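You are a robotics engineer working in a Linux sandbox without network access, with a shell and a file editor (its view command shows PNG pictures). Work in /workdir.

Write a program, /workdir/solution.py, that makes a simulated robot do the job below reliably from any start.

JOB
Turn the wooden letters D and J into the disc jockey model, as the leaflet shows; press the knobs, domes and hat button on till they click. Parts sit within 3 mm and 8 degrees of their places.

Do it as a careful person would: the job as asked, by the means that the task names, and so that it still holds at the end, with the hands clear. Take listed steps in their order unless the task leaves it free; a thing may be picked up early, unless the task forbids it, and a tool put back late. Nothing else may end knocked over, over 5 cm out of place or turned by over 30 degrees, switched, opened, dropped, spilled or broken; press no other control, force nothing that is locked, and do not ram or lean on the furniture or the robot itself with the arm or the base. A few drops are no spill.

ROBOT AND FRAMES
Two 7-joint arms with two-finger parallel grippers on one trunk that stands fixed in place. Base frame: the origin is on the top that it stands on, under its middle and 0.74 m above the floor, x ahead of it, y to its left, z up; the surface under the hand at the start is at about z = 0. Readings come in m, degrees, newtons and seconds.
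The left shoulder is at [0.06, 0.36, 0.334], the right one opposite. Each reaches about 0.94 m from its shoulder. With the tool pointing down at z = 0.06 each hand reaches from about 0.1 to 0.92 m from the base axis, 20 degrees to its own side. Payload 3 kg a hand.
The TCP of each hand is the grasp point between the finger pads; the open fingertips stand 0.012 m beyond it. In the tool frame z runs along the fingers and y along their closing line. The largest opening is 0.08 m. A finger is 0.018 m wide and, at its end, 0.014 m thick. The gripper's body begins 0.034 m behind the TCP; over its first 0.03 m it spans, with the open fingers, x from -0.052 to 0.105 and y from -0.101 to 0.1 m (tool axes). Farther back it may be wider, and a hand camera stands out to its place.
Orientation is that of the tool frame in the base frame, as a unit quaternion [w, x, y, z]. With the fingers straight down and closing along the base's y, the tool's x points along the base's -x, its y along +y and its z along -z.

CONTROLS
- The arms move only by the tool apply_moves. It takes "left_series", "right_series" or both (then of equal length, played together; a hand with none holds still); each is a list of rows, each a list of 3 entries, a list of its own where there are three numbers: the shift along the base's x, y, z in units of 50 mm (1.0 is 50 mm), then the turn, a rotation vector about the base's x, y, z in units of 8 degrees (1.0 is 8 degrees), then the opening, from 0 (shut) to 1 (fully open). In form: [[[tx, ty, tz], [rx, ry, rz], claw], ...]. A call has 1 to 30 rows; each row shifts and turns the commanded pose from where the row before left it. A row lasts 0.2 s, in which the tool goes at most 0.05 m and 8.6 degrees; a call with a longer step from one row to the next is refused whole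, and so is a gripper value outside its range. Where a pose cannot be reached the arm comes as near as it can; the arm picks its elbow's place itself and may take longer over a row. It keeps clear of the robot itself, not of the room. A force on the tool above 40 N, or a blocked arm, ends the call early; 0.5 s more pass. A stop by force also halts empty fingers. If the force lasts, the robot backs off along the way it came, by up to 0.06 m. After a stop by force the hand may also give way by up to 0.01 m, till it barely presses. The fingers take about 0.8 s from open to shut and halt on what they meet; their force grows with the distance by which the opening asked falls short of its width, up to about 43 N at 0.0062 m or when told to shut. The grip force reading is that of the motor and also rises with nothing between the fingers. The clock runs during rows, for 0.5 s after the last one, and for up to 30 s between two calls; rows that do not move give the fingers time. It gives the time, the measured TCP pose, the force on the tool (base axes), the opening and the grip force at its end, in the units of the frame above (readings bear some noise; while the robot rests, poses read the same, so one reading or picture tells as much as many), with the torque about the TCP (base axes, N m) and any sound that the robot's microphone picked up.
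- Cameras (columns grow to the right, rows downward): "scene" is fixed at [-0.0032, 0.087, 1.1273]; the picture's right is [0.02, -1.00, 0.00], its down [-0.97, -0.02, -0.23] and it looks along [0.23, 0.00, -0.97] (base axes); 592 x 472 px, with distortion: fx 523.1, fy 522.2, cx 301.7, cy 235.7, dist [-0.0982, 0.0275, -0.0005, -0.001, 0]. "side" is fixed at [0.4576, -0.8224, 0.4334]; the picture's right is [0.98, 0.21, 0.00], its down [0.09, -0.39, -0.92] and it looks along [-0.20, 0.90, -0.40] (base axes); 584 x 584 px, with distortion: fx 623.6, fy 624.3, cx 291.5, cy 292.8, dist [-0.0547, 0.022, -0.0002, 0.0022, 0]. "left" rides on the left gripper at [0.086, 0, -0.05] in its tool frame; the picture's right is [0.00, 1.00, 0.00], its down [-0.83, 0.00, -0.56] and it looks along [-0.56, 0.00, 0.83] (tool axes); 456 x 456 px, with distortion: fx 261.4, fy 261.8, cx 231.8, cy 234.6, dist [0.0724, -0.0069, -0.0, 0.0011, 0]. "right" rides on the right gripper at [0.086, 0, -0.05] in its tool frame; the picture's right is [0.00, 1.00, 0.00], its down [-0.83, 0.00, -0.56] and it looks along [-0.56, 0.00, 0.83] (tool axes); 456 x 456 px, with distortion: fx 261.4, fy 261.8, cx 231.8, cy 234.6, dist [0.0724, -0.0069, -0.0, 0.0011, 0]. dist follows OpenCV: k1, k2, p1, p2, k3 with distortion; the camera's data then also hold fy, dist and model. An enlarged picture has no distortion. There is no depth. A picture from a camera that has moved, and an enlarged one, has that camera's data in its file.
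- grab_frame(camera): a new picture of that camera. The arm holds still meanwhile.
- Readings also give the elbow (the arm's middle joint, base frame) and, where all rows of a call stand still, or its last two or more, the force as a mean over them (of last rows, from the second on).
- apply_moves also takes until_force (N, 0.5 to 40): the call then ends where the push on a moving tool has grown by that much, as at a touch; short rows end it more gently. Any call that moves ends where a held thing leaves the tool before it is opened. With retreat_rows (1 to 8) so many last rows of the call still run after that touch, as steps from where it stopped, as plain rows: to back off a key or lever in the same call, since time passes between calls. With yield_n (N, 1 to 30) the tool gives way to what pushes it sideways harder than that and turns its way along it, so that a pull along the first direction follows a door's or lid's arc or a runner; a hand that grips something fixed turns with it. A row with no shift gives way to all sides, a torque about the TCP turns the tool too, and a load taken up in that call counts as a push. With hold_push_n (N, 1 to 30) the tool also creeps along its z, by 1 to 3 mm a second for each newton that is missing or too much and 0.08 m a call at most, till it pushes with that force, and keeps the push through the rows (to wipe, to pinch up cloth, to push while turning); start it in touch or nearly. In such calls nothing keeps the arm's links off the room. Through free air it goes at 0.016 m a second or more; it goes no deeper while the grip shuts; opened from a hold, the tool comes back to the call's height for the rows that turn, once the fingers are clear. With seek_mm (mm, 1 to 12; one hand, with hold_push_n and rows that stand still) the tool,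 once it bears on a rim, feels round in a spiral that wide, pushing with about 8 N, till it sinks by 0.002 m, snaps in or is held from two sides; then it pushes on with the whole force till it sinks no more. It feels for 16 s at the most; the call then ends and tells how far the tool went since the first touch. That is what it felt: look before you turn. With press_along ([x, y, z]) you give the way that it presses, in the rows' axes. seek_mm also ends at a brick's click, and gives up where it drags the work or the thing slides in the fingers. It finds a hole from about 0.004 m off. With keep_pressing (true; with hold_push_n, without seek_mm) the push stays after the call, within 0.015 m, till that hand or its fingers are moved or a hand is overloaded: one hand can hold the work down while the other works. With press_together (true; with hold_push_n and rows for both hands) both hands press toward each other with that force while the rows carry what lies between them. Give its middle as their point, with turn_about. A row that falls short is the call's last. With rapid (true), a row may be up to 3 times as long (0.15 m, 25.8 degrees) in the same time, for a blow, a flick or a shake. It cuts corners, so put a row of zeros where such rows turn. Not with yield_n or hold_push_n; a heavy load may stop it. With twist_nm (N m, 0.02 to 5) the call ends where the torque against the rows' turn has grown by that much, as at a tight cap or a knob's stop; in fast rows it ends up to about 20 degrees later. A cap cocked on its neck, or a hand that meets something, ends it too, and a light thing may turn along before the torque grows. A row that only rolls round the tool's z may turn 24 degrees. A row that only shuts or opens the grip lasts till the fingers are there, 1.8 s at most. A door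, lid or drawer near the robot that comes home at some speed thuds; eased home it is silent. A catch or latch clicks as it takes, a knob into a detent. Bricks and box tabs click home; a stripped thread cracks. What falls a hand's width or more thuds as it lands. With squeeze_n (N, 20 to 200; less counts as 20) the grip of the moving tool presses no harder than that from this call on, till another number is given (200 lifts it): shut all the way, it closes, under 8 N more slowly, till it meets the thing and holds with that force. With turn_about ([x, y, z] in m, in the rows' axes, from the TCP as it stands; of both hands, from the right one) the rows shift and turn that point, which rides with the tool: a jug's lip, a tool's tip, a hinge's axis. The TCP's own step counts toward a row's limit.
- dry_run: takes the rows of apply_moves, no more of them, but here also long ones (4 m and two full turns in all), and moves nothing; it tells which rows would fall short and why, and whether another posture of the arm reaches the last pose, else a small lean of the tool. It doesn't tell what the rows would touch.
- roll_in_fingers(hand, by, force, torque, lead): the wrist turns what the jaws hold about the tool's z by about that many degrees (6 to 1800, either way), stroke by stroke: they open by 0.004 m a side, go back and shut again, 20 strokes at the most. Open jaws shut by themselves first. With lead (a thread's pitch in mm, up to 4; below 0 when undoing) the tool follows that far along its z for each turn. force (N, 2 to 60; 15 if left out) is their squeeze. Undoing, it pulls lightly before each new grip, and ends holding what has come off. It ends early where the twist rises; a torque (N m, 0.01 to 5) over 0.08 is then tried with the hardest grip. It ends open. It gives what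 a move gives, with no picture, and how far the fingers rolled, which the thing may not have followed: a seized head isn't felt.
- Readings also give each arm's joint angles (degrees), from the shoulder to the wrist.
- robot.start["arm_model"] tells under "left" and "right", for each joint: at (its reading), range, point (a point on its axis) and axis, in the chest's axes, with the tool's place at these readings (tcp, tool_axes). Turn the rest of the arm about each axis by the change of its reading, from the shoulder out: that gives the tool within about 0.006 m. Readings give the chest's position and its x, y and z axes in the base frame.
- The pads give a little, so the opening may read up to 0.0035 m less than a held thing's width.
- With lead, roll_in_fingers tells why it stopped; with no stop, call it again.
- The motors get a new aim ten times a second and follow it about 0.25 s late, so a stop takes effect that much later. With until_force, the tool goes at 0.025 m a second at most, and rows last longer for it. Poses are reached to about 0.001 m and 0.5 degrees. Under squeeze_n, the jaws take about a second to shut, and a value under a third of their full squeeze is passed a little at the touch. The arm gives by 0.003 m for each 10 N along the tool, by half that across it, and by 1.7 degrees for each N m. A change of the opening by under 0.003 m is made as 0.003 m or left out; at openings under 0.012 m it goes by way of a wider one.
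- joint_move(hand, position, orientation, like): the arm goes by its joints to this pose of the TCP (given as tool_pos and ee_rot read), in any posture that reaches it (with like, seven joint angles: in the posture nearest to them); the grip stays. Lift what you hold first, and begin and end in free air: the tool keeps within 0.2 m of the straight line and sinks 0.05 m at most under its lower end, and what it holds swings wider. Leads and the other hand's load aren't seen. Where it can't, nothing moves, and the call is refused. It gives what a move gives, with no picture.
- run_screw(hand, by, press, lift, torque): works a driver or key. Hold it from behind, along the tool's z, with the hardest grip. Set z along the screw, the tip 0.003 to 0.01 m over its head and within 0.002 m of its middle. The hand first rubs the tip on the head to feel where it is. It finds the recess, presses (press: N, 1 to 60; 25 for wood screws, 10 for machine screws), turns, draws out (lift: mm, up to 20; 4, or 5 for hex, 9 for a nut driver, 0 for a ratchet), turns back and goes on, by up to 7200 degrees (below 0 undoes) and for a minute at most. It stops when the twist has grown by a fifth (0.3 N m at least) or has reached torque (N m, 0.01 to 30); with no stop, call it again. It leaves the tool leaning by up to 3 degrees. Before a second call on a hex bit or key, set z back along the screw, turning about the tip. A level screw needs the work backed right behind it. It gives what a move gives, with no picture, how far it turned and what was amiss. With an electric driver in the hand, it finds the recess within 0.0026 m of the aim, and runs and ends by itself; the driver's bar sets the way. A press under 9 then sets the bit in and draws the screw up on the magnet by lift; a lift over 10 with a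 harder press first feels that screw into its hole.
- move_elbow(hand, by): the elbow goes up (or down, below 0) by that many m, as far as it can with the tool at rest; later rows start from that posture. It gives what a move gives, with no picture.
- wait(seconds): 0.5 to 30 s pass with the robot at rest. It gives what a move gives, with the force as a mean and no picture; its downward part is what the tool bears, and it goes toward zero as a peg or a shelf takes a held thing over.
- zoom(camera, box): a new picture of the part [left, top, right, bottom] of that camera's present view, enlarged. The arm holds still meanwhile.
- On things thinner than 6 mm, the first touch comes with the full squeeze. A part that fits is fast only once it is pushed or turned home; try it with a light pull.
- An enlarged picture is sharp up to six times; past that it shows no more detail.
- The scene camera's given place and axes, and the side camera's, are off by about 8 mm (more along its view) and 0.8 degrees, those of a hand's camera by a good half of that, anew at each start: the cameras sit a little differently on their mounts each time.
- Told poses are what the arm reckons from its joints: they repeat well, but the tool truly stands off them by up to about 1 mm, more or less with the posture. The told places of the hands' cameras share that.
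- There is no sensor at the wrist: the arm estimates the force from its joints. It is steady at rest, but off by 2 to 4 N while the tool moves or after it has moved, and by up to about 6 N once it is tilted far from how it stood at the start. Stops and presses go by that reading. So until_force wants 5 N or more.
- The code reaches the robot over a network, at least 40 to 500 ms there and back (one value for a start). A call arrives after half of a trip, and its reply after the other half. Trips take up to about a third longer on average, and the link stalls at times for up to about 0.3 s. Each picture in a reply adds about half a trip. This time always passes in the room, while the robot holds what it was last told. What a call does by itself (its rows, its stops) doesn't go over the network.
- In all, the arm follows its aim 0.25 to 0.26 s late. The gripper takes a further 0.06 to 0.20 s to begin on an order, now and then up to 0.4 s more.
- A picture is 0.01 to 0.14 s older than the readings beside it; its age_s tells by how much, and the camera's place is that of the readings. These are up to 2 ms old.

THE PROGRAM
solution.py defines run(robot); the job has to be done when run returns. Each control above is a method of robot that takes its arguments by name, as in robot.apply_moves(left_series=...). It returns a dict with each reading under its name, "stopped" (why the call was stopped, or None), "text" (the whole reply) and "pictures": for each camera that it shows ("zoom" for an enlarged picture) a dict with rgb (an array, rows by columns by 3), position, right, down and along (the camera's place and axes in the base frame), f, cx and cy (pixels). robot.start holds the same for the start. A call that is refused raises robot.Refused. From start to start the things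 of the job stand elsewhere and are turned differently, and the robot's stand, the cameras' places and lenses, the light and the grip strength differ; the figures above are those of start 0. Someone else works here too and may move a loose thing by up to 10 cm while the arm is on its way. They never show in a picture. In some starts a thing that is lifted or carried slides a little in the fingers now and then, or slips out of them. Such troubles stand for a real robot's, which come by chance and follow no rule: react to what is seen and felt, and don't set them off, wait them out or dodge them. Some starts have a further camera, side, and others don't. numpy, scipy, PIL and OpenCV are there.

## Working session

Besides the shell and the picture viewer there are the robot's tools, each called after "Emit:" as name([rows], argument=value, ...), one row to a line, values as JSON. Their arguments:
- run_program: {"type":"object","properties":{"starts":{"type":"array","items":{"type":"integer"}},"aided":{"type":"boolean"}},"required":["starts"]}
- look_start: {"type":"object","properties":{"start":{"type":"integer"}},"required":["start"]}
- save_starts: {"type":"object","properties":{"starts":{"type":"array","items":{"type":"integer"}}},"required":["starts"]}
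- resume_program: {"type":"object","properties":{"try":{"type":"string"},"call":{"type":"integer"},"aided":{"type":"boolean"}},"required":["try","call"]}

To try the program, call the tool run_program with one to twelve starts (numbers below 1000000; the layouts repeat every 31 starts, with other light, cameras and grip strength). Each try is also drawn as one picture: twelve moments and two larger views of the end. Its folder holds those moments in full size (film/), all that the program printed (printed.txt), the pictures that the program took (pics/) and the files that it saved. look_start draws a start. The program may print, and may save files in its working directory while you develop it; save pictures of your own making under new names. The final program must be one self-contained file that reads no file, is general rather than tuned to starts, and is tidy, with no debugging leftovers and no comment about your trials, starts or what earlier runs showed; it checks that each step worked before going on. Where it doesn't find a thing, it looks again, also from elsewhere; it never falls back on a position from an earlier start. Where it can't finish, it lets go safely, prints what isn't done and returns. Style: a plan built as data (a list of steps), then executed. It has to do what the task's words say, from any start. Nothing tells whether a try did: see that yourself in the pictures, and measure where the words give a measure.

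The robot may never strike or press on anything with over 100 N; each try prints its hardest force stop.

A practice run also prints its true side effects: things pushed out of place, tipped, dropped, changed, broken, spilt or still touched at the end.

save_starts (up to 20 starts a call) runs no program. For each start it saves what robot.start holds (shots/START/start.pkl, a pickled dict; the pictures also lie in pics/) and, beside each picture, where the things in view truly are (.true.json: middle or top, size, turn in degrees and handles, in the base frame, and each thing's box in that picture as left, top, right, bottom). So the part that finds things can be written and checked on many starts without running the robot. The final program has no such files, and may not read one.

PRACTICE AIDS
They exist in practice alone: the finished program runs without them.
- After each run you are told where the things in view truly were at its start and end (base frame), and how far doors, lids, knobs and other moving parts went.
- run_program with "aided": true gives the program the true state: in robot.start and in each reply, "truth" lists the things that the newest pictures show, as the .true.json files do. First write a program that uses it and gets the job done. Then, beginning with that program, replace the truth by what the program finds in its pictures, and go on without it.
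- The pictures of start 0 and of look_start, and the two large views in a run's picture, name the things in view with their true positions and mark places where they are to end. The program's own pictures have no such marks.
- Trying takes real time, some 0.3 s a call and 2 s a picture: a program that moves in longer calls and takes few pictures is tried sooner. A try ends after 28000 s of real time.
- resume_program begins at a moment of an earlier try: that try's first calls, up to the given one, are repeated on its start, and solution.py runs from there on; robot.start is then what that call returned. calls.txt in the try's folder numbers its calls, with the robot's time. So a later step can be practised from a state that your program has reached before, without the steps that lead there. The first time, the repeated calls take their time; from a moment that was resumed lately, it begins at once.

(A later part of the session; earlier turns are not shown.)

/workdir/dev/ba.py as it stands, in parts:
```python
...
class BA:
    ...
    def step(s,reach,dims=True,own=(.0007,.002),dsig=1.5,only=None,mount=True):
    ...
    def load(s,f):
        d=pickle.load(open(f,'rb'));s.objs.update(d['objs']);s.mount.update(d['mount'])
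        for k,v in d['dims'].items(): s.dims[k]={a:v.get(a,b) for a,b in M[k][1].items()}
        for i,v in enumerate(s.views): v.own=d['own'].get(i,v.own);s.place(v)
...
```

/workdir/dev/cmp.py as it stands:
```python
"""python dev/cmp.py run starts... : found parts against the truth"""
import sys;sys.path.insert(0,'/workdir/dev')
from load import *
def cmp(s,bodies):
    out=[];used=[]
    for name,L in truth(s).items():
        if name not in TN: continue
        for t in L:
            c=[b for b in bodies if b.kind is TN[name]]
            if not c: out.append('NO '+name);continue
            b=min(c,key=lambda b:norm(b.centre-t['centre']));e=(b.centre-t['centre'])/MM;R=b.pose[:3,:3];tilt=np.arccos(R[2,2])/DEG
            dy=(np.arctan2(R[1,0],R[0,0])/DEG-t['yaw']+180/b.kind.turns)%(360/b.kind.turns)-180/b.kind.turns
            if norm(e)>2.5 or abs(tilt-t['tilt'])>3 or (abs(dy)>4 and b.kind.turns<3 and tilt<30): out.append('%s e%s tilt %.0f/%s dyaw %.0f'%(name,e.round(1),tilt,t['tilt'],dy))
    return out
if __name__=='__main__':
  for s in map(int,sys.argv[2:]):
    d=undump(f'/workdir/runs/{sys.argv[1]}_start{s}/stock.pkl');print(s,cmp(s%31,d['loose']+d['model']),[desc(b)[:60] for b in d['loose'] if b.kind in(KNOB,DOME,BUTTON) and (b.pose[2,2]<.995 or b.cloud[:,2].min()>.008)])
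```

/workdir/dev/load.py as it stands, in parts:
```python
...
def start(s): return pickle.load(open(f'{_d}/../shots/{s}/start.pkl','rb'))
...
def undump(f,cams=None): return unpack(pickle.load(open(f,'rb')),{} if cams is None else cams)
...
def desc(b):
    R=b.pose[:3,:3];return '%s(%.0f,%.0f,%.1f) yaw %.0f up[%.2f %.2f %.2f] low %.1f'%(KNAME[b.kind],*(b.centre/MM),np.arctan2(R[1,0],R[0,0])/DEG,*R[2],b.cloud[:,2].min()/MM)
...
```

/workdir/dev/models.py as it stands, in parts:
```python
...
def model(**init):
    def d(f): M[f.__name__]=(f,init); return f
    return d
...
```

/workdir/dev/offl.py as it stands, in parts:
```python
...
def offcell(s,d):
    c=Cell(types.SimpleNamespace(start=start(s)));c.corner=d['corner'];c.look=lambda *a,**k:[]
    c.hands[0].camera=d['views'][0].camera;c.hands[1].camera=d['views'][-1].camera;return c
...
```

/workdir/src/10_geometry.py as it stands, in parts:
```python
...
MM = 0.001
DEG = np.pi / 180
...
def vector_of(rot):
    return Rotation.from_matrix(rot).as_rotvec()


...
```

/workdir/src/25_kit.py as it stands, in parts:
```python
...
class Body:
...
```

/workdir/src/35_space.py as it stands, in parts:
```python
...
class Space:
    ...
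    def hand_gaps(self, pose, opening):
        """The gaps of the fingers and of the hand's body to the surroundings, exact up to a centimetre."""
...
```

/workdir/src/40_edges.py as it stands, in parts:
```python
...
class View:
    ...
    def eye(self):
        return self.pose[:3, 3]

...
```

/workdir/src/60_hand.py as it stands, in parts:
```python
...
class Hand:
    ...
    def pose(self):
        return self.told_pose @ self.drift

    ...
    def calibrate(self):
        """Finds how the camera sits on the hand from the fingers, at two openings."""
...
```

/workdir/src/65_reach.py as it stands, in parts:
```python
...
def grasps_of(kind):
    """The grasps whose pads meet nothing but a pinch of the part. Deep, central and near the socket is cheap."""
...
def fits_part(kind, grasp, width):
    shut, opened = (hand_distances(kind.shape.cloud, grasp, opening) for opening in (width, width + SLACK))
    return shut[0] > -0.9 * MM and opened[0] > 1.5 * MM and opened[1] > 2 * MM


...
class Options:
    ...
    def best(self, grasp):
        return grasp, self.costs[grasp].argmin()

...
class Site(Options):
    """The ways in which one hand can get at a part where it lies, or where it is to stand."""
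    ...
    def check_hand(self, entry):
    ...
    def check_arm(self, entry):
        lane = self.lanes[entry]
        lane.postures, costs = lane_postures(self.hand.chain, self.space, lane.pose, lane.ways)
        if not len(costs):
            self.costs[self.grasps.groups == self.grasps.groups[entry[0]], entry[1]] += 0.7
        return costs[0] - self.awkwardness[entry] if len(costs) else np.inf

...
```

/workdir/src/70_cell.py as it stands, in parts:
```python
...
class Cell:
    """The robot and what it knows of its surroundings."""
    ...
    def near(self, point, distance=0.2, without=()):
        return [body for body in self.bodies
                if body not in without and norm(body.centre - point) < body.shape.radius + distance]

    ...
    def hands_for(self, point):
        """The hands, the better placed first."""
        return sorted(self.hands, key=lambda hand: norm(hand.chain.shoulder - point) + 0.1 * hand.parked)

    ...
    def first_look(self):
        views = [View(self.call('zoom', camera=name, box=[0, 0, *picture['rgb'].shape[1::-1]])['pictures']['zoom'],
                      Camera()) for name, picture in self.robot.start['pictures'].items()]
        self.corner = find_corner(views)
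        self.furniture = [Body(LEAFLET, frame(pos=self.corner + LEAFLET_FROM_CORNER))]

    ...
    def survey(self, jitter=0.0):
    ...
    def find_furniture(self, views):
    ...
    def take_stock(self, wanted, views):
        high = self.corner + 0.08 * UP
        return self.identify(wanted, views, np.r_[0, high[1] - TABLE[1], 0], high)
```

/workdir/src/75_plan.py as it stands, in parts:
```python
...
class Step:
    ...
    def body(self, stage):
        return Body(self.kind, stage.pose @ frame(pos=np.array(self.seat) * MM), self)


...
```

View /workdir/start0/pics/000_scene.png

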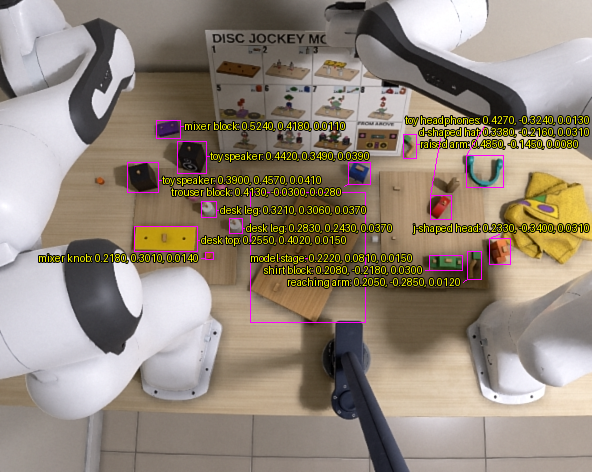

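```bash
cd /workdir && cat tmp/p1.py dev/load.py dev/hooks.py dev/e4.py dev/offl.py dev/sub.py dev/build.sh; ls pics tmp | head -150 | tr '\n' ' '
```

```text
import sys;sys.path.insert(0,'dev')
from offl import *
def lean(p): return np.arccos(-p[2,2])/DEG
for a in sys.argv[1:]:
    s=int(a);d=undump(f'runs/{"010" if s==4 else "011"}_start{s}/stock.pkl');c=offcell(s,d);c.loose,c.model,c.furniture,c.cloth=d['loose'],d['model'],d['furniture'],d['cloth'];c.doubt=.012
    print('layout',s,desc(c.model[0])[:30])
    for st in PLAN:
        goal=st.body(c.model[0]);P=[b for b in c.loose if b.kind is st.kind]
        if P:
            part=P[0];t0=time.time();G=grasps_of(st.kind);out=[]
            for h in c.hands_for(part.centre):
                T=[Site(h,part,G,False),Site(h,goal,G,True)];r=next(best_grasps(T),None)
                if r: L=[t.lane(r[1]) for t in T];out.append('%s %.2f w%.0f lean %.0f/%.0f'%(h.side[0],r[0],G.widths[r[1]]/MM,lean(L[0].pose),lean(L[1].pose)))
                else: out.append(h.side[0]+' none')
                out[-1]+=' n%d'%sum(t.checked.sum() for t in T)
                if r and r[0]<2: break
            print('  %-14s tilt %3.0f %s  %.1fs'%(st.name,np.arccos(part.pose[2,2])/DEG,out,time.time()-t0));c.loose.remove(part)
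        c.model.append(goal)
import glob,os,pickle,sys
_d=os.path.dirname(os.path.abspath(__file__))
for _f in sorted(glob.glob(_d+'/../src/[1-9]*.py')): exec(compile(open(_f).read(),_f,'exec'))
from mont import *
def start(s): return pickle.load(open(f'{_d}/../shots/{s}/start.pkl','rb'))
def proj(pic,P):
    C=np.array([pic['right'],pic['down'],pic['along']]); X=(np.asarray(P,float)-pic['position'])@C.T
    u=X[...,:2]/X[...,2:]
    if 'dist' in pic:
        k=pic['dist'];r=(u**2).sum(-1,keepdims=True);u=u*(1+k[0]*r+k[1]*r*r)
    return u*[pic['f'],pic.get('fy',pic['f'])]+[pic['cx'],pic['cy']],X[...,2]
def ray(pic,uv):
    u0=(np.asarray(uv,float)-[pic['cx'],pic['cy']])/[pic['f'],pic.get('fy',pic['f'])];u=u0
    if 'dist' in pic:
        k=pic['dist']
        for i in range(10): r=(u**2).sum(-1,keepdims=True);u=u0/(1+k[0]*r+k[1]*r*r)
    return u[...,:1]*pic['right']+u[...,1:]*pic['down']+pic['along']
def tri(obs):
    A=np.zeros((3,3));b=np.zeros(3)
    for pic,uv in obs:
        d=unit(ray(pic,uv));M=np.eye(3)-np.outer(d,d);A+=M;b+=M@pic['position']
    P=np.linalg.solve(A,b);return P.round(4),[float(norm(proj(pic,P)[0]-uv).round(1)) for pic,uv in obs]
def onz(pic,uv,z=0):
    d=ray(pic,uv);return (pic['position']+d*((z-pic['position'][2])/d[...,2:])).round(4)
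def ortho(pic,z=0,res=.002,x=(.85,-.2),y=(1.0,-.9)):
    X,Y=np.meshgrid(np.arange(x[0],x[1],-res),np.arange(y[0],y[1],-res),indexing='ij')
    u,d=proj(pic,np.stack([X,Y,X*0+z],-1));u[d<0]=-9
    return cv2.remap(pic['rgb'],u[...,0].astype('f4'),u[...,1].astype('f4'),cv2.INTER_LINEAR)
def undist(p):
    K=np.array([[p['f'],0,p['cx']],[0,p.get('fy',p['f']),p['cy']],[0,0,1]]);q=dict(p);q['rgb']=cv2.undistort(p['rgb'],K,np.array(p['dist']));q.pop('dist');return q
np.set_printoptions(suppress=True,linewidth=200,precision=3)
def truth(s):
    import json
    T={}
    for cam in ('scene','side','left','right'):
        try:
            for t in json.load(open(f'{_d}/../shots/{s}/pics/000_{cam}.true.json'))['things']:
                if not any(np.allclose(u['centre'],t['centre']) for u in T.get(t['name'],[])): T.setdefault(t['name'],[]).append(t)
        except FileNotFoundError: pass
    return T
KINDS={k:v for k,v in globals().items() if isinstance(v,Kind)}
KNAME={v:k for k,v in KINDS.items()}
def unpack(o,cams):
    if isinstance(o,dict):
        t=o.get('_')
        if t=='view':
            if o['cam'] not in cams: c=cams[o['cam']]=Camera();c.correction,c.covariance,c.gain=o['corr'],o['cov'],o['gain']
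            v=View.__new__(View);v.raw=o['raw'];v.focal=o['focal'];v.middle=o['middle'];v.told=o['told'];v.riders=unpack(o['riders'],cams);v.balls=o['balls'];v.camera=cams[o['cam']];v.size=np.array(v.raw.shape[1::-1]);return v
        if t=='body': return Body(KINDS[o['kind']],o['pose'])
        if t=='kind': return KINDS[o['kind']]
        return {k:unpack(x,cams) for k,x in o.items()}
    if isinstance(o,list): return [unpack(x,cams) for x in o]
    return o
def undump(f,cams=None): return unpack(pickle.load(open(f,'rb')),{} if cams is None else cams)
def overlay(v,bodies,others=(),scale=1,col=(0,255,255),n=300):
    im=cv2.resize(np.clip(v.rgb,0,255).astype('u1'),None,fx=scale,fy=scale,interpolation=cv2.INTER_CUBIC)
    for b in bodies:
        e=visible_edges(v,b,[o for o in list(bodies)+list(others) if o is not b],n)
        for p in v.project(carry(b.pose,e.points(b.shape)))[0]: cv2.circle(im,tuple(np.round(((p+.5)*scale-.5)*8).astype(int)),7*scale,(255,0,0) if b.kind is HEADPHONES else col,-1,cv2.LINE_AA,3)
    return im
def survey(s,run='009'):
    d=undump(f'{_d}/../runs/{run}_start{s}/survey.pkl');V=d['views']
    if run=='009':
      for cam in (V[0].camera,V[-1].camera):
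        W=[]
        for v in V:
            if v.camera is cam:
                for f in v.riders[:2]:
                    p,z=v.project(carry(f.pose,np.array([[11,20,-22],[10,17,-16]])*MM));ok=v.holds(p)
                    if ok.any(): W.append(v.sample(p[ok][:,None],2)[:,0])
        W=np.vstack(W);W=W[W.max(1)<245];w=np.median(W/W.mean(1,keepdims=True),0);cam.gain=(1/w).astype('f4')

    return d
LPAL=np.array([(255,0,0),(255,130,0),(255,255,0),(0,200,0),(0,220,220),(0,0,255),(140,0,220),(255,130,200),(255,255,255),(0,0,0),(120,105,90),(128,128,128),(50,50,50),(60,60,90)],'u1')
TN={'toy speaker':SPEAKER,'desk leg':LEG,'toy record':RECORD,'desk top':DESK,'mixer block':MIXER,'trouser block':TROUSERS,'shirt block':SHIRT,'reaching arm':REACHING_ARM,'raised arm':RAISED_ARM,'j-shaped head':HEAD,'d-shaped hat':HAT,'toy headphones':HEADPHONES,'mixer knob':KNOB,'model stage':STAGE}
def desc(b):
    R=b.pose[:3,:3];return '%s(%.0f,%.0f,%.1f) yaw %.0f up[%.2f %.2f %.2f] low %.1f'%(KNAME[b.kind],*(b.centre/MM),np.arctan2(R[1,0],R[0,0])/DEG,*R[2],b.cloud[:,2].min()/MM)
def crop_overlay(v,bodies,c,r,others=(),size=200):
    p,z=v.project(c);h=r*v.focal[0]/z;k=size/(2*h);M=np.array([[k,0,size/2-k*p[0]],[0,k,size/2-k*p[1]]]);im=cv2.warpAffine(np.clip(v.rgb,0,255).astype('u1'),M,(size,size),flags=cv2.INTER_AREA if k<1 else cv2.INTER_CUBIC)
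    for b in bodies:
        e=visible_edges(v,b,others,200 if b.shape.radius<.1 else 3000)
        for q in v.project(carry(b.pose,e.points(b.shape)))[0]: cv2.circle(im,tuple(np.round((q*k+M[:,2])*8).astype(int)),6,(255,0,0) if b.kind is HEADPHONES else (0,255,255),-1,cv2.LINE_AA,3)
    return im


# ---- development hooks
import pickle,time
np.set_printoptions(suppress=True,linewidth=200,precision=3)
KINDS={k:v for k,v in globals().items() if isinstance(v,Kind)}
KNAME={v:k for k,v in KINDS.items()}
def pack(o):
    if isinstance(o,View): return dict(_='view',raw=o.raw,focal=o.focal,middle=o.middle,told=o.told,riders=pack(o.riders),balls=o.balls,cam=id(o.camera),corr=o.camera.correction,cov=o.camera.covariance,gain=o.camera.gain)
    if isinstance(o,Body): return dict(_='body',kind=KNAME[o.kind],pose=o.pose)
    if isinstance(o,Kind): return dict(_='kind',kind=KNAME[o])
    if isinstance(o,(list,tuple)): return [pack(x) for x in o]
    if isinstance(o,dict): return {k:pack(x) for k,x in o.items()}
    return o
def dump(name,**kw): pickle.dump(pack(kw),open(name+'.pkl','wb'))
T0=time.time()
def say(cell,*a): print('[%4.0f|%4.0f]'%(cell.reply['time'],time.time()-T0),*a,flush=True)
def desc(b):
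    R=b.pose[:3,:3];return '%s(%.0f,%.0f,%.1f)y%.0f%s'%(KNAME[b.kind][:7],*(b.centre/MM),np.arctan2(R[1,0],R[0,0])/DEG,'' if R[2,2]>.999 else '^%.0f'%(np.arccos(R[2,2])/DEG))
ALLVIEWS=[]
_snap=Hand.snap
def snap(self,box):
    v=_snap(self,box);ALLVIEWS.append(v);return v
Hand.snap=snap
KIT=[LEG,LEG,DESK,RECORD,RECORD,MIXER,KNOB,KNOB,TROUSERS,SHIRT,REACHING_ARM,RAISED_ARM,HEAD,HAT,HEADPHONES,BUTTON,SPEAKER,SPEAKER,DOME,DOME]
def run(robot):
    c=Cell(robot); c.first_look()
    for h in c.hands: h.calibrate()
    views=c.survey(); ok=c.find_furniture(views)
    missing=c.take_stock(KIT,views); say(c,ok,'missing',[KNAME[k] for k in missing],'looks',len(ALLVIEWS)-40)
    dump('stock',views=views,close=ALLVIEWS[40:],calib=ALLVIEWS[:8],loose=c.loose,model=c.model,furniture=c.furniture,cloth=c.cloth,corner=c.corner)
"""python dev/offl.py run starts... : identification on the saved survey views only"""
import sys;sys.path.insert(0,'/workdir/dev')
from cmp import *
import types,time
KIT=[LEG,LEG,DESK,RECORD,RECORD,MIXER,KNOB,KNOB,TROUSERS,SHIRT,REACHING_ARM,RAISED_ARM,HEAD,HAT,HEADPHONES,BUTTON,SPEAKER,SPEAKER,DOME,DOME]
def offcell(s,d):
    c=Cell(types.SimpleNamespace(start=start(s)));c.corner=d['corner'];c.look=lambda *a,**k:[]
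    c.hands[0].camera=d['views'][0].camera;c.hands[1].camera=d['views'][-1].camera;return c
if __name__=='__main__':
  for s in map(int,sys.argv[2:]):
    t0=time.time();d=undump(f'/workdir/runs/{sys.argv[1]}_start{s}/stock.pkl');c=offcell(s,d);ok=c.find_furniture(d['views']);m=c.take_stock(KIT,d['views']+d['close'])
    print(s,ok,[KNAME[k] for k in m],cmp(s%31,c.loose+c.model),round(time.time()-t0))
def sub(f,a,b):
    s=open(f).read();assert s.count(a)==1,(f,a,s.count(a));open(f,'w').write(s.replace(a,b))
def between_(f,a,b,new):
    s=open(f).read();i=s.index(a);j=s.index(b,i) if b else len(s);open(f,'w').write(s[:i]+new+s[j:])
#!/bin/bash
# usage: build.sh [extra dev files]  -> /workdir/solution.py
cd /workdir; cat src/[1-9]*.py "$@" > solution.py; python -c "compile(open('/workdir/solution.py').read(),'s','exec')" && wc -l solution.py
pics:  tmp: a.png b.png ba1.pkl ba2.pkl ba2b.pkl ba3.pkl bodies0.pkl bodies19.pkl bodies22.pkl bodies3.pkl bodies7.pkl bodies8.pkl c.png m0.png m16.png m24.png m8.png o1 o1.txt o2 o2.txt p1.py s1.py s10.py s11.py s12.py s13.py s14.py s15.py s16.py s17.py s18.py s19.py s2.py s20.py s21.py s22.py s23.py s24.py s3.py s4.py s5.py s6.py s7.py s8.py s9.py sim0 
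```

```bash
cd /workdir && cat > tmp/p2.py <<'EOF'
import sys;sys.path.insert(0,'dev')
from offl import *
def lean(p): return np.arccos(np.clip(-p[...,2,2],-1,1))/DEG
s=int(sys.argv[1]);name=sys.argv[2]
d=undump(f'runs/{"010" if s==4 else "011"}_start{s}/stock.pkl');c=offcell(s,d);c.loose,c.model,c.furniture,c.cloth=d['loose'],d['model'],d['furniture'],d['cloth'];c.doubt=.012
for st in PLAN:
    goal=st.body(c.model[0]);P=[b for b in c.loose if b.kind is st.kind]
    if st.name==name: break
    if P: c.loose.remove(P[0])
    c.model.append(goal)
part=P[0];print(desc(part));print([desc(b) for b in c.near(part.centre,.05,[part])]);G=grasps_of(st.kind);h=c.hands_for(part.centre)[0]
T=[Site(h,part,G,False),Site(h,goal,G,True)]
fin=[np.isfinite(t.costs).any(1) for t in T];print('grasps',len(G.costs),'prefilter',[f.sum() for f in fin],'both',(fin[0]&fin[1]).sum())
both=np.nonzero(fin[0]&fin[1])[0]
ok=[g for g in both if fits_part(st.kind,G.poses[g],G.widths[g])];print('fit part',len(ok))
ok.sort(key=lambda g:G.costs[g]+sum(t.costs[g].min() for t in T))
for g in ok[:int(sys.argv[3])]:
    out=''
    for t in T:
        e=t.best(g);p=t.poses[e];gp=t.close.hand_gaps(p,G.widths[g]+SLACK)/MM;ch=t.check_hand(e);ca=t.check_arm(e) if np.isfinite(ch) else np.nan
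        out+=' | lean %3.0f gaps %5.1f %5.1f hand %.2f arm %.2f'%(lean(p),*gp,ch,ca)
    print(g,'w%.0f'%(G.widths[g]/MM),(G.poses[g][:3,3]/MM).round(),out)
EOF
python tmp/p2.py 3 'reaching arm' 12; python tmp/p2.py 3 'raised arm' 12;python tmp/p2.py 3 'J head' 12; python tmp/p2.py 7 'trousers' 12
```

```text
REACHING_ARM(255,-336,12.3) yaw -90 up[-0.00 0.00 1.00] low 5.7
['PEG_BOARD(341,-250,42.9) yaw 0 up[-0.00 -0.00 1.00] low -0.1']
grasps 6048 prefilter [np.int64(239), np.int64(2022)] both 239
fit part 93
190 w16 [-0.  4. 12.]  | lean  30 gaps  -2.9  -4.2 hand inf arm nan | lean  30 gaps  -4.6  10.0 hand inf arm nan
207 w16 [-0.  2.  9.]  | lean  15 gaps  -2.8  -0.1 hand inf arm nan | lean  15 gaps  -6.7  10.0 hand inf arm nan
208 w16 [-0.  2. 12.]  | lean  15 gaps  -1.8   3.4 hand inf arm nan | lean  15 gaps  -5.4  10.0 hand inf arm nan
191 w16 [-0.  5. 14.]  | lean  30 gaps  -0.8  -1.3 hand inf arm nan | lean  30 gaps  -6.5  10.0 hand inf arm nan
225 w16 [-0.  1.  9.]  | lean   0 gaps  -3.2   9.4 hand inf arm nan | lean   0 gaps  -6.7  10.0 hand inf arm nan
214 w16 [-0.  6. 11.]  | lean  15 gaps  -2.8   2.3 hand inf arm nan | lean  15 gaps  -4.6  10.0 hand inf arm nan
209 w16 [-0.  3. 15.]  | lean  15 gaps   1.0   5.9 hand 0.60 arm inf | lean  15 gaps  -6.7  10.0 hand inf arm nan
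216 w16 [-0.  1.  9.]  | lean   0 gaps  -3.2   9.4 hand inf arm nan | lean   0 gaps  -6.7  10.0 hand inf arm nan
194 w16 [ 0.  2. 16.]  | lean  30 gaps   1.2  -0.2 hand inf arm nan | lean  30 gaps  -6.7  10.0 hand inf arm nan
197 w16 [-0.  9. 12.]  | lean  30 gaps  -2.7  -3.3 hand inf arm nan | lean  30 gaps  -5.3  10.0 hand inf arm nan
172 w16 [-0.  5. 11.]  | lean  45 gaps  -2.0  -9.7 hand inf arm nan | lean  45 gaps  -4.4  10.0 hand inf arm nan
198 w16 [-0.  2.  9.]  | lean  15 gaps  -2.8  -0.1 hand inf arm nan | lean  15 gaps  -6.7  10.0 hand inf arm nan
RAISED_ARM(424,-245,25.0) yaw 81 up[-0.34 -0.00 0.94] low 4.3
['PEG_BOARD(341,-250,42.9) yaw 0 up[-0.00 -0.00 1.00] low -0.1', 'HAT(355,-222,29.0) yaw -163 up[-0.00 -0.01 1.00] low 3.9']
grasps 3888 prefilter [np.int64(889), np.int64(1714)] both 889
fit part 653
414 w18 [-1.  0.  9.]  | lean   5 gaps  -2.0  -2.0 hand inf arm nan | lean  15 gaps   1.0  10.0 hand 0.83 arm -0.00
423 w18 [2. 0. 9.]  | lean   5 gaps  -3.0  -2.4 hand inf arm nan | lean  15 gaps   1.0   7.8 hand 1.00 arm -0.00
415 w18 [-1.  0. 12.]  | lean   5 gaps   1.5  -0.3 hand inf arm nan | lean  15 gaps   1.0  10.0 hand 0.83 arm -0.00
424 w18 [ 2.  0. 12.]  | lean   5 gaps   0.5  -0.1 hand inf arm nan | lean  15 gaps   1.0  10.0 hand 0.83 arm -0.00
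417 w18 [ 3.  0. 10.]  | lean   5 gaps  -2.3  -1.3 hand inf arm nan | lean  15 gaps   1.0   8.0 hand 0.98 arm -0.00
420 w18 [-4. -0.  8.]  | lean   5 gaps  -1.6  -3.9 hand inf arm nan | lean  15 gaps   1.0  10.0 hand inf arm nan
426 w18 [ 6.  0. 10.]  | lean   5 gaps  -2.8  -4.1 hand inf arm nan | lean  15 gaps   1.0   5.8 hand 1.22 arm -0.00
429 w18 [-1. -0.  8.]  | lean   5 gaps  -2.7  -2.8 hand inf arm nan | lean  15 gaps   1.0  10.0 hand 0.83 arm -0.00
378 w18 [-1.  0.  9.]  | lean  10 gaps  -2.7 -17.6 hand inf arm nan | lean  30 gaps   1.0   4.3 hand 1.34 arm -0.09
387 w18 [2. 0. 9.]  | lean  10 gaps  -2.6 -16.1 hand inf arm nan | lean  30 gaps   1.0   3.7 hand 1.39 arm -0.09
418 w18 [ 2.  0. 13.]  | lean   5 gaps   1.2  -1.2 hand inf arm nan | lean  15 gaps   1.0  10.0 hand 0.83 arm -0.00
421 w18 [-5. -0. 11.]  | lean   5 gaps   1.8  -3.9 hand inf arm nan | lean  15 gaps   1.0  10.0 hand inf arm nan
HEAD(421,-425,9.9) yaw -13 up[-0.00 1.00 0.01] low -0.4
['PEG_BOARD(341,-250,42.9) yaw 0 up[-0.00 -0.00 1.00] low -0.1']
grasps 2592 prefilter [np.int64(48), np.int64(1377)] both 30
fit part 30
2326 w46 [-0.  7. 21.]  | lean  45 gaps  -5.7 -10.7 hand inf arm nan | lean  45 gaps   3.6   7.9 hand 0.28 arm -0.02
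2324 w46 [-0.  6. 26.]  | lean  45 gaps  -6.5 -10.6 hand inf arm nan | lean  45 gaps   3.6  10.0 hand 0.20 arm -0.02
2308 w46 [-0.  7. 19.]  | lean  30 gaps  -6.6  -4.5 hand inf arm nan | lean  60 gaps   3.6  10.0 hand 0.27 arm inf
2306 w46 [-0.  7. 24.]  | lean  30 gaps  -6.8  -3.9 hand inf arm nan | lean  60 gaps   3.6  10.0 hand 0.27 arm inf
2296 w46 [-0.  5. 21.]  | lean  15 gaps  -4.1 -12.6 hand inf arm nan | lean  75 gaps   3.6  10.0 hand 0.60 arm inf
2344 w46 [-0.  6. 23.]  | lean  60 gaps  -6.4 -18.9 hand inf arm nan | lean  30 gaps   3.3   2.6 hand inf arm nan
2327 w46 [-0.  9. 23.]  | lean  45 gaps  -6.5  -9.3 hand inf arm nan | lean  45 gaps   3.6  10.0 hand 0.20 arm -0.02
2287 w46 [-0.  5. 21.]  | lean  15 gaps  -4.1   0.7 hand inf arm nan | lean  75 gaps   3.6  10.0 hand 0.40 arm inf
2309 w46 [-0.  9. 21.]  | lean  30 gaps  -6.8  -2.5 hand inf arm nan | lean  60 gaps   3.6  10.0 hand 0.20 arm inf
2302 w46 [-0.  6. 18.]  | lean  15 gaps  -0.1 -12.4 hand inf arm nan | lean  75 gaps   3.6  10.0 hand 0.60 arm inf
2297 w46 [-0.  8. 22.]  | lean  15 gaps  -4.1 -11.0 hand inf arm nan | lean  75 gaps   3.6  10.0 hand 0.53 arm inf
2345 w46 [-0.  8. 25.]  | lean  60 gaps  -6.5 -17.8 hand inf arm nan | lean  30 gaps   3.6   5.5 hand 0.42 arm -0.06
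TROUSERS(469,-505,11.9) yaw -13 up[-0.01 1.00 -0.01] low -0.4
['PEG_BOARD(342,-349,43.0) yaw -0 up[-0.00 -0.00 1.00] low -0.0']
grasps 3888 prefilter [np.int64(462), np.int64(1452)] both 114
fit part 106
487 w38 [-0.  4. 40.]  | lean  46 gaps   0.6 -10.7 hand inf arm nan | lean  45 gaps   4.0   5.7 hand 0.46 arm 0.01
838 w38 [ 0. -4. 40.]  | lean  46 gaps   0.6 -10.7 hand inf arm nan | lean  45 gaps   4.0   5.7 hand 0.46 arm 0.01
793 w38 [ 0. -3. 28.]  | lean  61 gaps   0.7 -20.2 hand inf arm nan | lean  30 gaps   4.0   9.0 hand 0.13 arm 0.00
550 w38 [-0.  3. 28.]  | lean  61 gaps   0.7 -20.2 hand inf arm nan | lean  30 gaps   4.0   9.0 hand 0.13 arm 0.00
786 w38 [ 0. -4. 36.]  | lean  61 gaps   2.3 -19.1 hand inf arm nan | lean  30 gaps   4.0  10.0 hand 0.13 arm -0.00
795 w38 [ 0. -4. 23.]  | lean  61 gaps   2.4 -18.8 hand inf arm nan | lean  30 gaps   4.0   5.5 hand 0.48 arm 0.00
543 w38 [-0.  4. 36.]  | lean  61 gaps   2.3 -19.1 hand inf arm nan | lean  30 gaps   4.0  10.0 hand 0.13 arm -0.00
552 w38 [-0.  4. 23.]  | lean  61 gaps   2.4 -18.8 hand inf arm nan | lean  30 gaps   4.0   5.5 hand 0.48 arm 0.00
490 w38 [-0.  7. 37.]  | lean  46 gaps   3.5  -9.5 hand inf arm nan | lean  45 gaps   4.0   2.9 hand 0.69 arm 0.01
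841 w38 [ 0. -7. 37.]  | lean  46 gaps   3.5  -9.5 hand inf arm nan | lean  45 gaps   4.0   2.9 hand 0.69 arm 0.01
488 w38 [-0.  6. 42.]  | lean  46 gaps   2.7 -10.2 hand inf arm nan | lean  45 gaps   4.0   7.8 hand 0.29 arm 0.01
839 w38 [ 0. -6. 42.]  | lean  46 gaps   2.7 -10.2 hand inf arm nan | lean  45 gaps   4.0   7.8 hand 0.29 arm 0.01
```

```bash
cd /workdir && sed -i 's/^ok.sort.*/ok=[g for g in ok if len(sys.argv)<5 or round(G.widths[g]\/MM)==int(sys.argv[4])];ok.sort(key=lambda g:G.costs[g]+sum(t.costs[g].min() for t in T))/' tmp/p2.py && python tmp/p2.py 3 'reaching arm' 30 10;python tmp/p2.py 7 'reaching arm' 12 10; cat dev/mont.py
```

```text
REACHING_ARM(255,-336,12.3) yaw -90 up[-0.00 0.00 1.00] low 5.7
['PEG_BOARD(341,-250,42.9) yaw 0 up[-0.00 -0.00 1.00] low -0.1']
grasps 6048 prefilter [np.int64(239), np.int64(2022)] both 239
fit part 93
3242 w10 [ -9. -17.  14.]  | lean   6 gaps  -0.2  10.0 hand inf arm nan | lean   6 gaps   1.6  10.0 hand 0.88 arm -0.02
3251 w10 [ -9. -17.  14.]  | lean   6 gaps  -0.2  10.0 hand inf arm nan | lean   6 gaps   1.6  10.0 hand 0.68 arm -0.06
3646 w10 [-15. -33.  11.]  | lean  27 gaps  -2.8  10.0 hand inf arm nan | lean  27 gaps   2.6   9.7 hand 0.72 arm -0.02
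3647 w10 [-15. -32.  14.]  | lean  27 gaps  -2.4  10.0 hand inf arm nan | lean  27 gaps   2.6  10.0 hand 0.79 arm -0.02
3631 w10 [-15. -35.  13.]  | lean  42 gaps  -2.7   7.1 hand inf arm nan | lean  42 gaps   3.2   2.4 hand inf arm nan
3637 w10 [-15. -33.  11.]  | lean  27 gaps  -2.8   0.4 hand inf arm nan | lean  27 gaps   2.6   9.7 hand 0.26 arm -0.02
3655 w10 [-15. -35.  11.]  | lean  12 gaps  -2.7  10.0 hand inf arm nan | lean  12 gaps   3.0  10.0 hand 0.27 arm -0.01
3233 w10 [-10. -19.  14.]  | lean  13 gaps  -1.6  10.0 hand inf arm nan | lean  13 gaps   2.0  10.0 hand 0.55 arm -0.06
3664 w10 [-15. -35.  11.]  | lean  12 gaps  -2.7  10.0 hand inf arm nan | lean  12 gaps   3.0  10.0 hand 0.73 arm -0.00
3650 w10 [-15. -36.  15.]  | lean  27 gaps  -0.7  10.0 hand inf arm nan | lean  27 gaps   3.2  10.0 hand 0.67 arm -0.02
3672 w10 [-15. -36.   8.]  | lean   4 gaps  -3.6  10.0 hand inf arm nan | lean   5 gaps   3.1  10.0 hand 0.40 arm 0.01
3632 w10 [-15. -33.  15.]  | lean  42 gaps  -1.2   7.1 hand inf arm nan | lean  42 gaps   3.5   4.6 hand 0.95 arm -0.03
3681 w10 [-15. -36.   8.]  | lean   4 gaps  -3.6   1.8 hand inf arm nan | lean   5 gaps   3.1  10.0 hand 0.80 arm -0.00
3673 w10 [-15. -36.  11.]  | lean   4 gaps  -2.3  10.0 hand inf arm nan | lean   5 gaps   3.1  10.0 hand 0.40 arm 0.01
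3638 w10 [-15. -32.  14.]  | lean  27 gaps  -2.4   1.5 hand inf arm nan | lean  27 gaps   2.6  10.0 hand 0.26 arm -0.02
3656 w10 [-15. -34.  14.]  | lean  12 gaps  -0.5  10.0 hand inf arm nan | lean  12 gaps   3.0  10.0 hand 0.27 arm -0.01
3665 w10 [-15. -34.  14.]  | lean  12 gaps  -0.5  10.0 hand inf arm nan | lean  12 gaps   3.0  10.0 hand 0.73 arm -0.00
3682 w10 [-15. -36.  11.]  | lean   4 gaps  -2.3   1.8 hand inf arm nan | lean   5 gaps   3.1  10.0 hand 0.80 arm -0.00
3224 w10 [-10. -19.  14.]  | lean  13 gaps  -1.6  10.0 hand inf arm nan | lean  13 gaps   2.0  10.0 hand 0.49 arm -0.07
3674 w10 [-15. -36.  14.]  | lean   4 gaps   0.7  10.0 hand inf arm nan | lean   5 gaps   3.1  10.0 hand 0.40 arm 0.01
3644 w10 [-15. -36.  15.]  | lean  27 gaps  -0.7   3.4 hand inf arm nan | lean  27 gaps   3.2  10.0 hand 0.20 arm -0.02
3683 w10 [-15. -36.  14.]  | lean   4 gaps   0.7   3.1 hand inf arm nan | lean   5 gaps   3.1  10.0 hand 0.73 arm -0.00
3215 w10 [-11. -21.  14.]  | lean  28 gaps  -2.5  10.0 hand inf arm nan | lean  28 gaps   2.3  10.0 hand 0.63 arm 0.03
3206 w10 [-11. -21.  14.]  | lean  28 gaps  -2.5   2.4 hand inf arm nan | lean  28 gaps   2.3  10.0 hand 0.17 arm -0.10
3691 w10 [-15. -38.  11.]  | lean  19 gaps  -2.7  10.0 hand inf arm nan | lean  19 gaps   2.7  10.0 hand 0.57 arm 0.02
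3692 w10 [-15. -39.  14.]  | lean  19 gaps  -1.4  10.0 hand inf arm nan | lean  19 gaps   2.8  10.0 hand 0.57 arm 0.03
3700 w10 [-15. -38.  11.]  | lean  19 gaps  -2.7  -7.4 hand inf arm nan | lean  19 gaps   2.7  10.0 hand 0.50 arm 0.00
3701 w10 [-15. -39.  14.]  | lean  19 gaps  -1.4  -7.7 hand inf arm nan | lean  19 gaps   2.8  10.0 hand 0.50 arm -0.00
3730 w10 [-15. -37.  13.]  | lean  48 gaps  -2.7  10.0 hand inf arm nan | lean  48 gaps   2.8  10.0 hand 0.63 arm -0.33
3731 w10 [-15. -40.  15.]  | lean  48 gaps  -1.3   9.9 hand inf arm nan | lean  48 gaps   3.6  10.0 hand 0.60 arm -0.36
REACHING_ARM(256,-436,12.3) yaw -90 up[-0.01 0.01 1.00] low 5.8
['PEG_BOARD(342,-349,43.0) yaw -0 up[-0.00 -0.00 1.00] low -0.0']
grasps 6048 prefilter [np.int64(248), np.int64(2026)] both 248
fit part 99
3242 w10 [ -9. -17.  14.]  | lean   6 gaps  -0.2  -2.6 hand inf arm nan | lean   6 gaps   1.6  10.0 hand 0.88 arm -0.12
3664 w10 [-15. -35.  11.]  | lean  12 gaps  -2.8  10.0 hand inf arm nan | lean  12 gaps   3.0  10.0 hand 0.73 arm 0.05
3646 w10 [-15. -33.  11.]  | lean  27 gaps  -2.9  10.0 hand inf arm nan | lean  27 gaps   2.6   9.7 hand 0.79 arm -0.05
3251 w10 [ -9. -17.  14.]  | lean   6 gaps  -0.2  -2.6 hand inf arm nan | lean   6 gaps   1.6  10.0 hand 0.55 arm -0.12
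3665 w10 [-15. -34.  14.]  | lean  12 gaps  -0.6  10.0 hand inf arm nan | lean  12 gaps   3.0  10.0 hand 0.73 arm 0.05
3647 w10 [-15. -32.  14.]  | lean  27 gaps  -2.5  10.0 hand inf arm nan | lean  27 gaps   2.6  10.0 hand 0.79 arm -0.05
3655 w10 [-15. -35.  11.]  | lean  12 gaps  -2.8  10.0 hand inf arm nan | lean  12 gaps   3.0  10.0 hand 0.20 arm 0.04
3631 w10 [-15. -35.  13.]  | lean  41 gaps  -2.8   7.9 hand inf arm nan | lean  42 gaps   3.2   2.4 hand inf arm nan
3650 w10 [-15. -36.  15.]  | lean  27 gaps  -0.7  10.0 hand inf arm nan | lean  27 gaps   3.2  10.0 hand 0.73 arm -0.05
3672 w10 [-15. -36.   8.]  | lean   5 gaps  -3.7  10.0 hand inf arm nan | lean   5 gaps   3.1  10.0 hand 0.33 arm 0.06
3637 w10 [-15. -33.  11.]  | lean  27 gaps  -2.9   0.4 hand inf arm nan | lean  27 gaps   2.6   9.7 hand 0.19 arm -0.14
3656 w10 [-15. -34.  14.]  | lean  12 gaps  -0.6  10.0 hand inf arm nan | lean  12 gaps   3.0  10.0 hand 0.20 arm 0.04
import cv2,numpy as np,pickle
def mont(ims,name,cols=4,size=None):
    if size: ims=[cv2.resize(i,(size,size),interpolation=cv2.INTER_AREA) for i in ims]
    ims=list(ims)
    while len(ims)%cols: ims.append(ims[0]*0)
    cv2.imwrite(name,np.vstack([np.hstack(ims[i:i+cols]) for i in range(0,len(ims),cols)])[:,:,::-1])
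def lab(im,t):
    im=np.ascontiguousarray(im).copy(); cv2.putText(im,str(t),(5,20),0,.6,(255,0,255),2); return im
```

```bash
cd /workdir && ls runs | tail -20; ls runs/011_start3; head -5 runs/011_start3/calls.txt; tail -4 runs/011_start3/calls.txt; cat runs/011_start*/printed.txt; du -sh runs; df -h /workdir | tail -1
```

```text
007_start0
007_start19
007_start8
008_start19
009_start0
009_start19
009_start22
009_start3
009_start7
009_start8
010_start14
010_start4
011_start12
011_start13
011_start14
011_start21
011_start27
011_start3
011_start7
011_start8
calls.txt
film
film.png
pics
printed.txt
solution.py
stock.pkl
1 0.1 s zoom
2 0.2 s zoom
3 0.3 s zoom
4 0.4 s zoom
5 2.5 s apply_moves
94 149.3 s joint_move
95 149.4 s zoom
96 155.4 s joint_move
97 155.5 s zoom
[ 288| 364] True missing ['RECORD', 'BUTTON'] looks 32
[ 197| 231] False missing [] looks 16
[ 198| 254] True missing [] looks 18
[ 208| 257] False missing ['RECORD'] looks 18
[ 184| 242] True missing [] looks 16
[ 155| 239] True missing ['RECORD'] looks 14
[ 215| 281] True missing [] looks 26
[ 132| 207] True missing [] looks 12
984M	runs
/dev/vda        252G  2.6G   79G   4% /
```

```bash
cd /workdir && cat > dev/hooks.py <<'EOF'


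# ---- development hooks
import pickle,time,os,types
np.set_printoptions(suppress=True,linewidth=200,precision=3)
KINDS={k:v for k,v in globals().items() if isinstance(v,Kind)}
KNAME={v:k for k,v in KINDS.items()}
def pack(o):
    if isinstance(o,View): return dict(_='view',raw=o.raw,focal=o.focal,middle=o.middle,told=o.told,riders=pack(o.riders),balls=o.balls,cam=id(o.camera),corr=o.camera.correction,cov=o.camera.covariance,gain=o.camera.gain)
    if isinstance(o,Body): return dict(_='body',kind=KNAME[o.kind],pose=o.pose,step=o.step and o.step.name)
    if isinstance(o,Kind): return dict(_='kind',kind=KNAME[o])
    if isinstance(o,(list,tuple)): return [pack(x) for x in o]
    if isinstance(o,dict): return {k:pack(x) for k,x in o.items()}
    return o
def unbody(o):
    if isinstance(o,list): return [unbody(x) for x in o]
    return o and Body(KINDS[o['kind']],o['pose'],next((s for s in PLAN if s.name==o.get('step')),None))
def dump(name,**kw): pickle.dump(pack(kw),open(name+'.pkl','wb'))
T0=time.time();CALLS=[0];CELL=[]
def say(*a): print('[%4.0f|%4.0f|%d]'%(CELL[0].reply['time'],time.time()-T0,CALLS[0]),*a,flush=True)
def desc(b):
    R=b.pose[:3,:3];return '%s(%.0f,%.0f,%.1f)y%.0f%s'%(KNAME[b.kind][:7],*(b.centre/MM),np.arctan2(R[1,0],R[0,0])/DEG,'' if R[2,2]>.999 else '^%.0f'%(np.arccos(R[2,2])/DEG))
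def diff(a,b,axes=np.eye(3)):
    return '%s mm %s deg'%(((b[:3,3]-a[:3,3])@axes/MM).round(2),(vector_of(b[:3,:3]@a[:3,:3].T)@axes/DEG).round(1))
_init=Cell.__init__
def init(self,robot): _init(self,robot);CELL[:]=[self]
Cell.__init__=init
_call=Cell.call
def call(self,name,**kw):
    CALLS[0]+=1;return _call(self,name,**kw)
Cell.call=call
def checkpoint(c,name):
    if not os.path.exists('start.pkl'): pickle.dump(c.start0 if hasattr(c,'start0') else c.robot.start,open('start.pkl','wb'))
    dump('cp_'+name,calls=CALLS[0],reply={k:v for k,v in c.reply.items() if k!='pictures'},corner=c.corner,doubt=c.doubt,cloth=c.cloth,furniture=c.furniture,model=c.model,loose=c.loose,
         hands=[dict(cam=vars(h.camera),offsets=np.array(h.offsets),asked=h.asked_opening,parked=h.parked,drift=h.drift,load=h.load,width=h.load_width) for h in c.hands])
def restore(robot,path):
    d=pickle.load(open(path,'rb'));st=pickle.load(open(os.path.dirname(path)+'/start.pkl','rb'))
    c=Cell(types.SimpleNamespace(start=st));c.start0=st;CALLS[0]=d['calls']
    if robot: c.robot=robot
    c.reply=d['reply'];c.corner,c.doubt,c.cloth=d['corner'],d['doubt'],d['cloth'];c.furniture,c.model,c.loose=(unbody(d[k]) for k in ('furniture','model','loose'))
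    for h,s in zip(c.hands,d['hands']):
        vars(h.camera).update(s['cam']);h.offsets=list(s['offsets']);h.asked_opening,h.parked,h.drift,h.load,h.load_width=s['asked'],s['parked'],s['drift'],unbody(s['load']),s['width']
    return c
KIT=[s.kind for s in PLAN]
EOF
cat > dev/e4.py <<'EOF'
ALLVIEWS=[]
_snap=Hand.snap
def snap(self,box):
    v=_snap(self,box);ALLVIEWS.append(v);return v
Hand.snap=snap
def run(robot):
    c=Cell(robot); c.first_look()
    for h in c.hands: h.calibrate()
    views=c.survey(); ok=c.find_furniture(views)
    missing=c.take_stock(KIT,views); say(ok,'missing',[KNAME[k] for k in missing],'looks',len(ALLVIEWS)-40)
    dump('stock',views=views,close=ALLVIEWS[40:],calib=ALLVIEWS[:8],loose=c.loose,model=c.model,furniture=c.furniture,cloth=c.cloth,corner=c.corner)
    checkpoint(c,'stock')
EOF
dev/build.sh dev/hooks.py dev/e4.py; cat dev/cmp.py
```

```text
2164 solution.py
"""python dev/cmp.py run starts... : found parts against the truth"""
import sys;sys.path.insert(0,'/workdir/dev')
from load import *
def cmp(s,bodies):
    out=[];used=[]
    for name,L in truth(s).items():
        if name not in TN: continue
        for t in L:
            c=[b for b in bodies if b.kind is TN[name]]
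            if not c: out.append('NO '+name);continue
            b=min(c,key=lambda b:norm(b.centre-t['centre']));e=(b.centre-t['centre'])/MM;R=b.pose[:3,:3];tilt=np.arccos(R[2,2])/DEG
            dy=(np.arctan2(R[1,0],R[0,0])/DEG-t['yaw']+180/b.kind.turns)%(360/b.kind.turns)-180/b.kind.turns
            if norm(e)>2.5 or abs(tilt-t['tilt'])>3 or (abs(dy)>4 and b.kind.turns<3 and tilt<30): out.append('%s e%s tilt %.0f/%s dyaw %.0f'%(name,e.round(1),tilt,t['tilt'],dy))
    return out
if __name__=='__main__':
  for s in map(int,sys.argv[2:]):
    d=undump(f'/workdir/runs/{sys.argv[1]}_start{s}/stock.pkl');print(s,cmp(s%31,d['loose']+d['model']),[desc(b)[:60] for b in d['loose'] if b.kind in(KNOB,DOME,BUTTON) and (b.pose[2,2]<.995 or b.cloud[:,2].min()>.008)])
```

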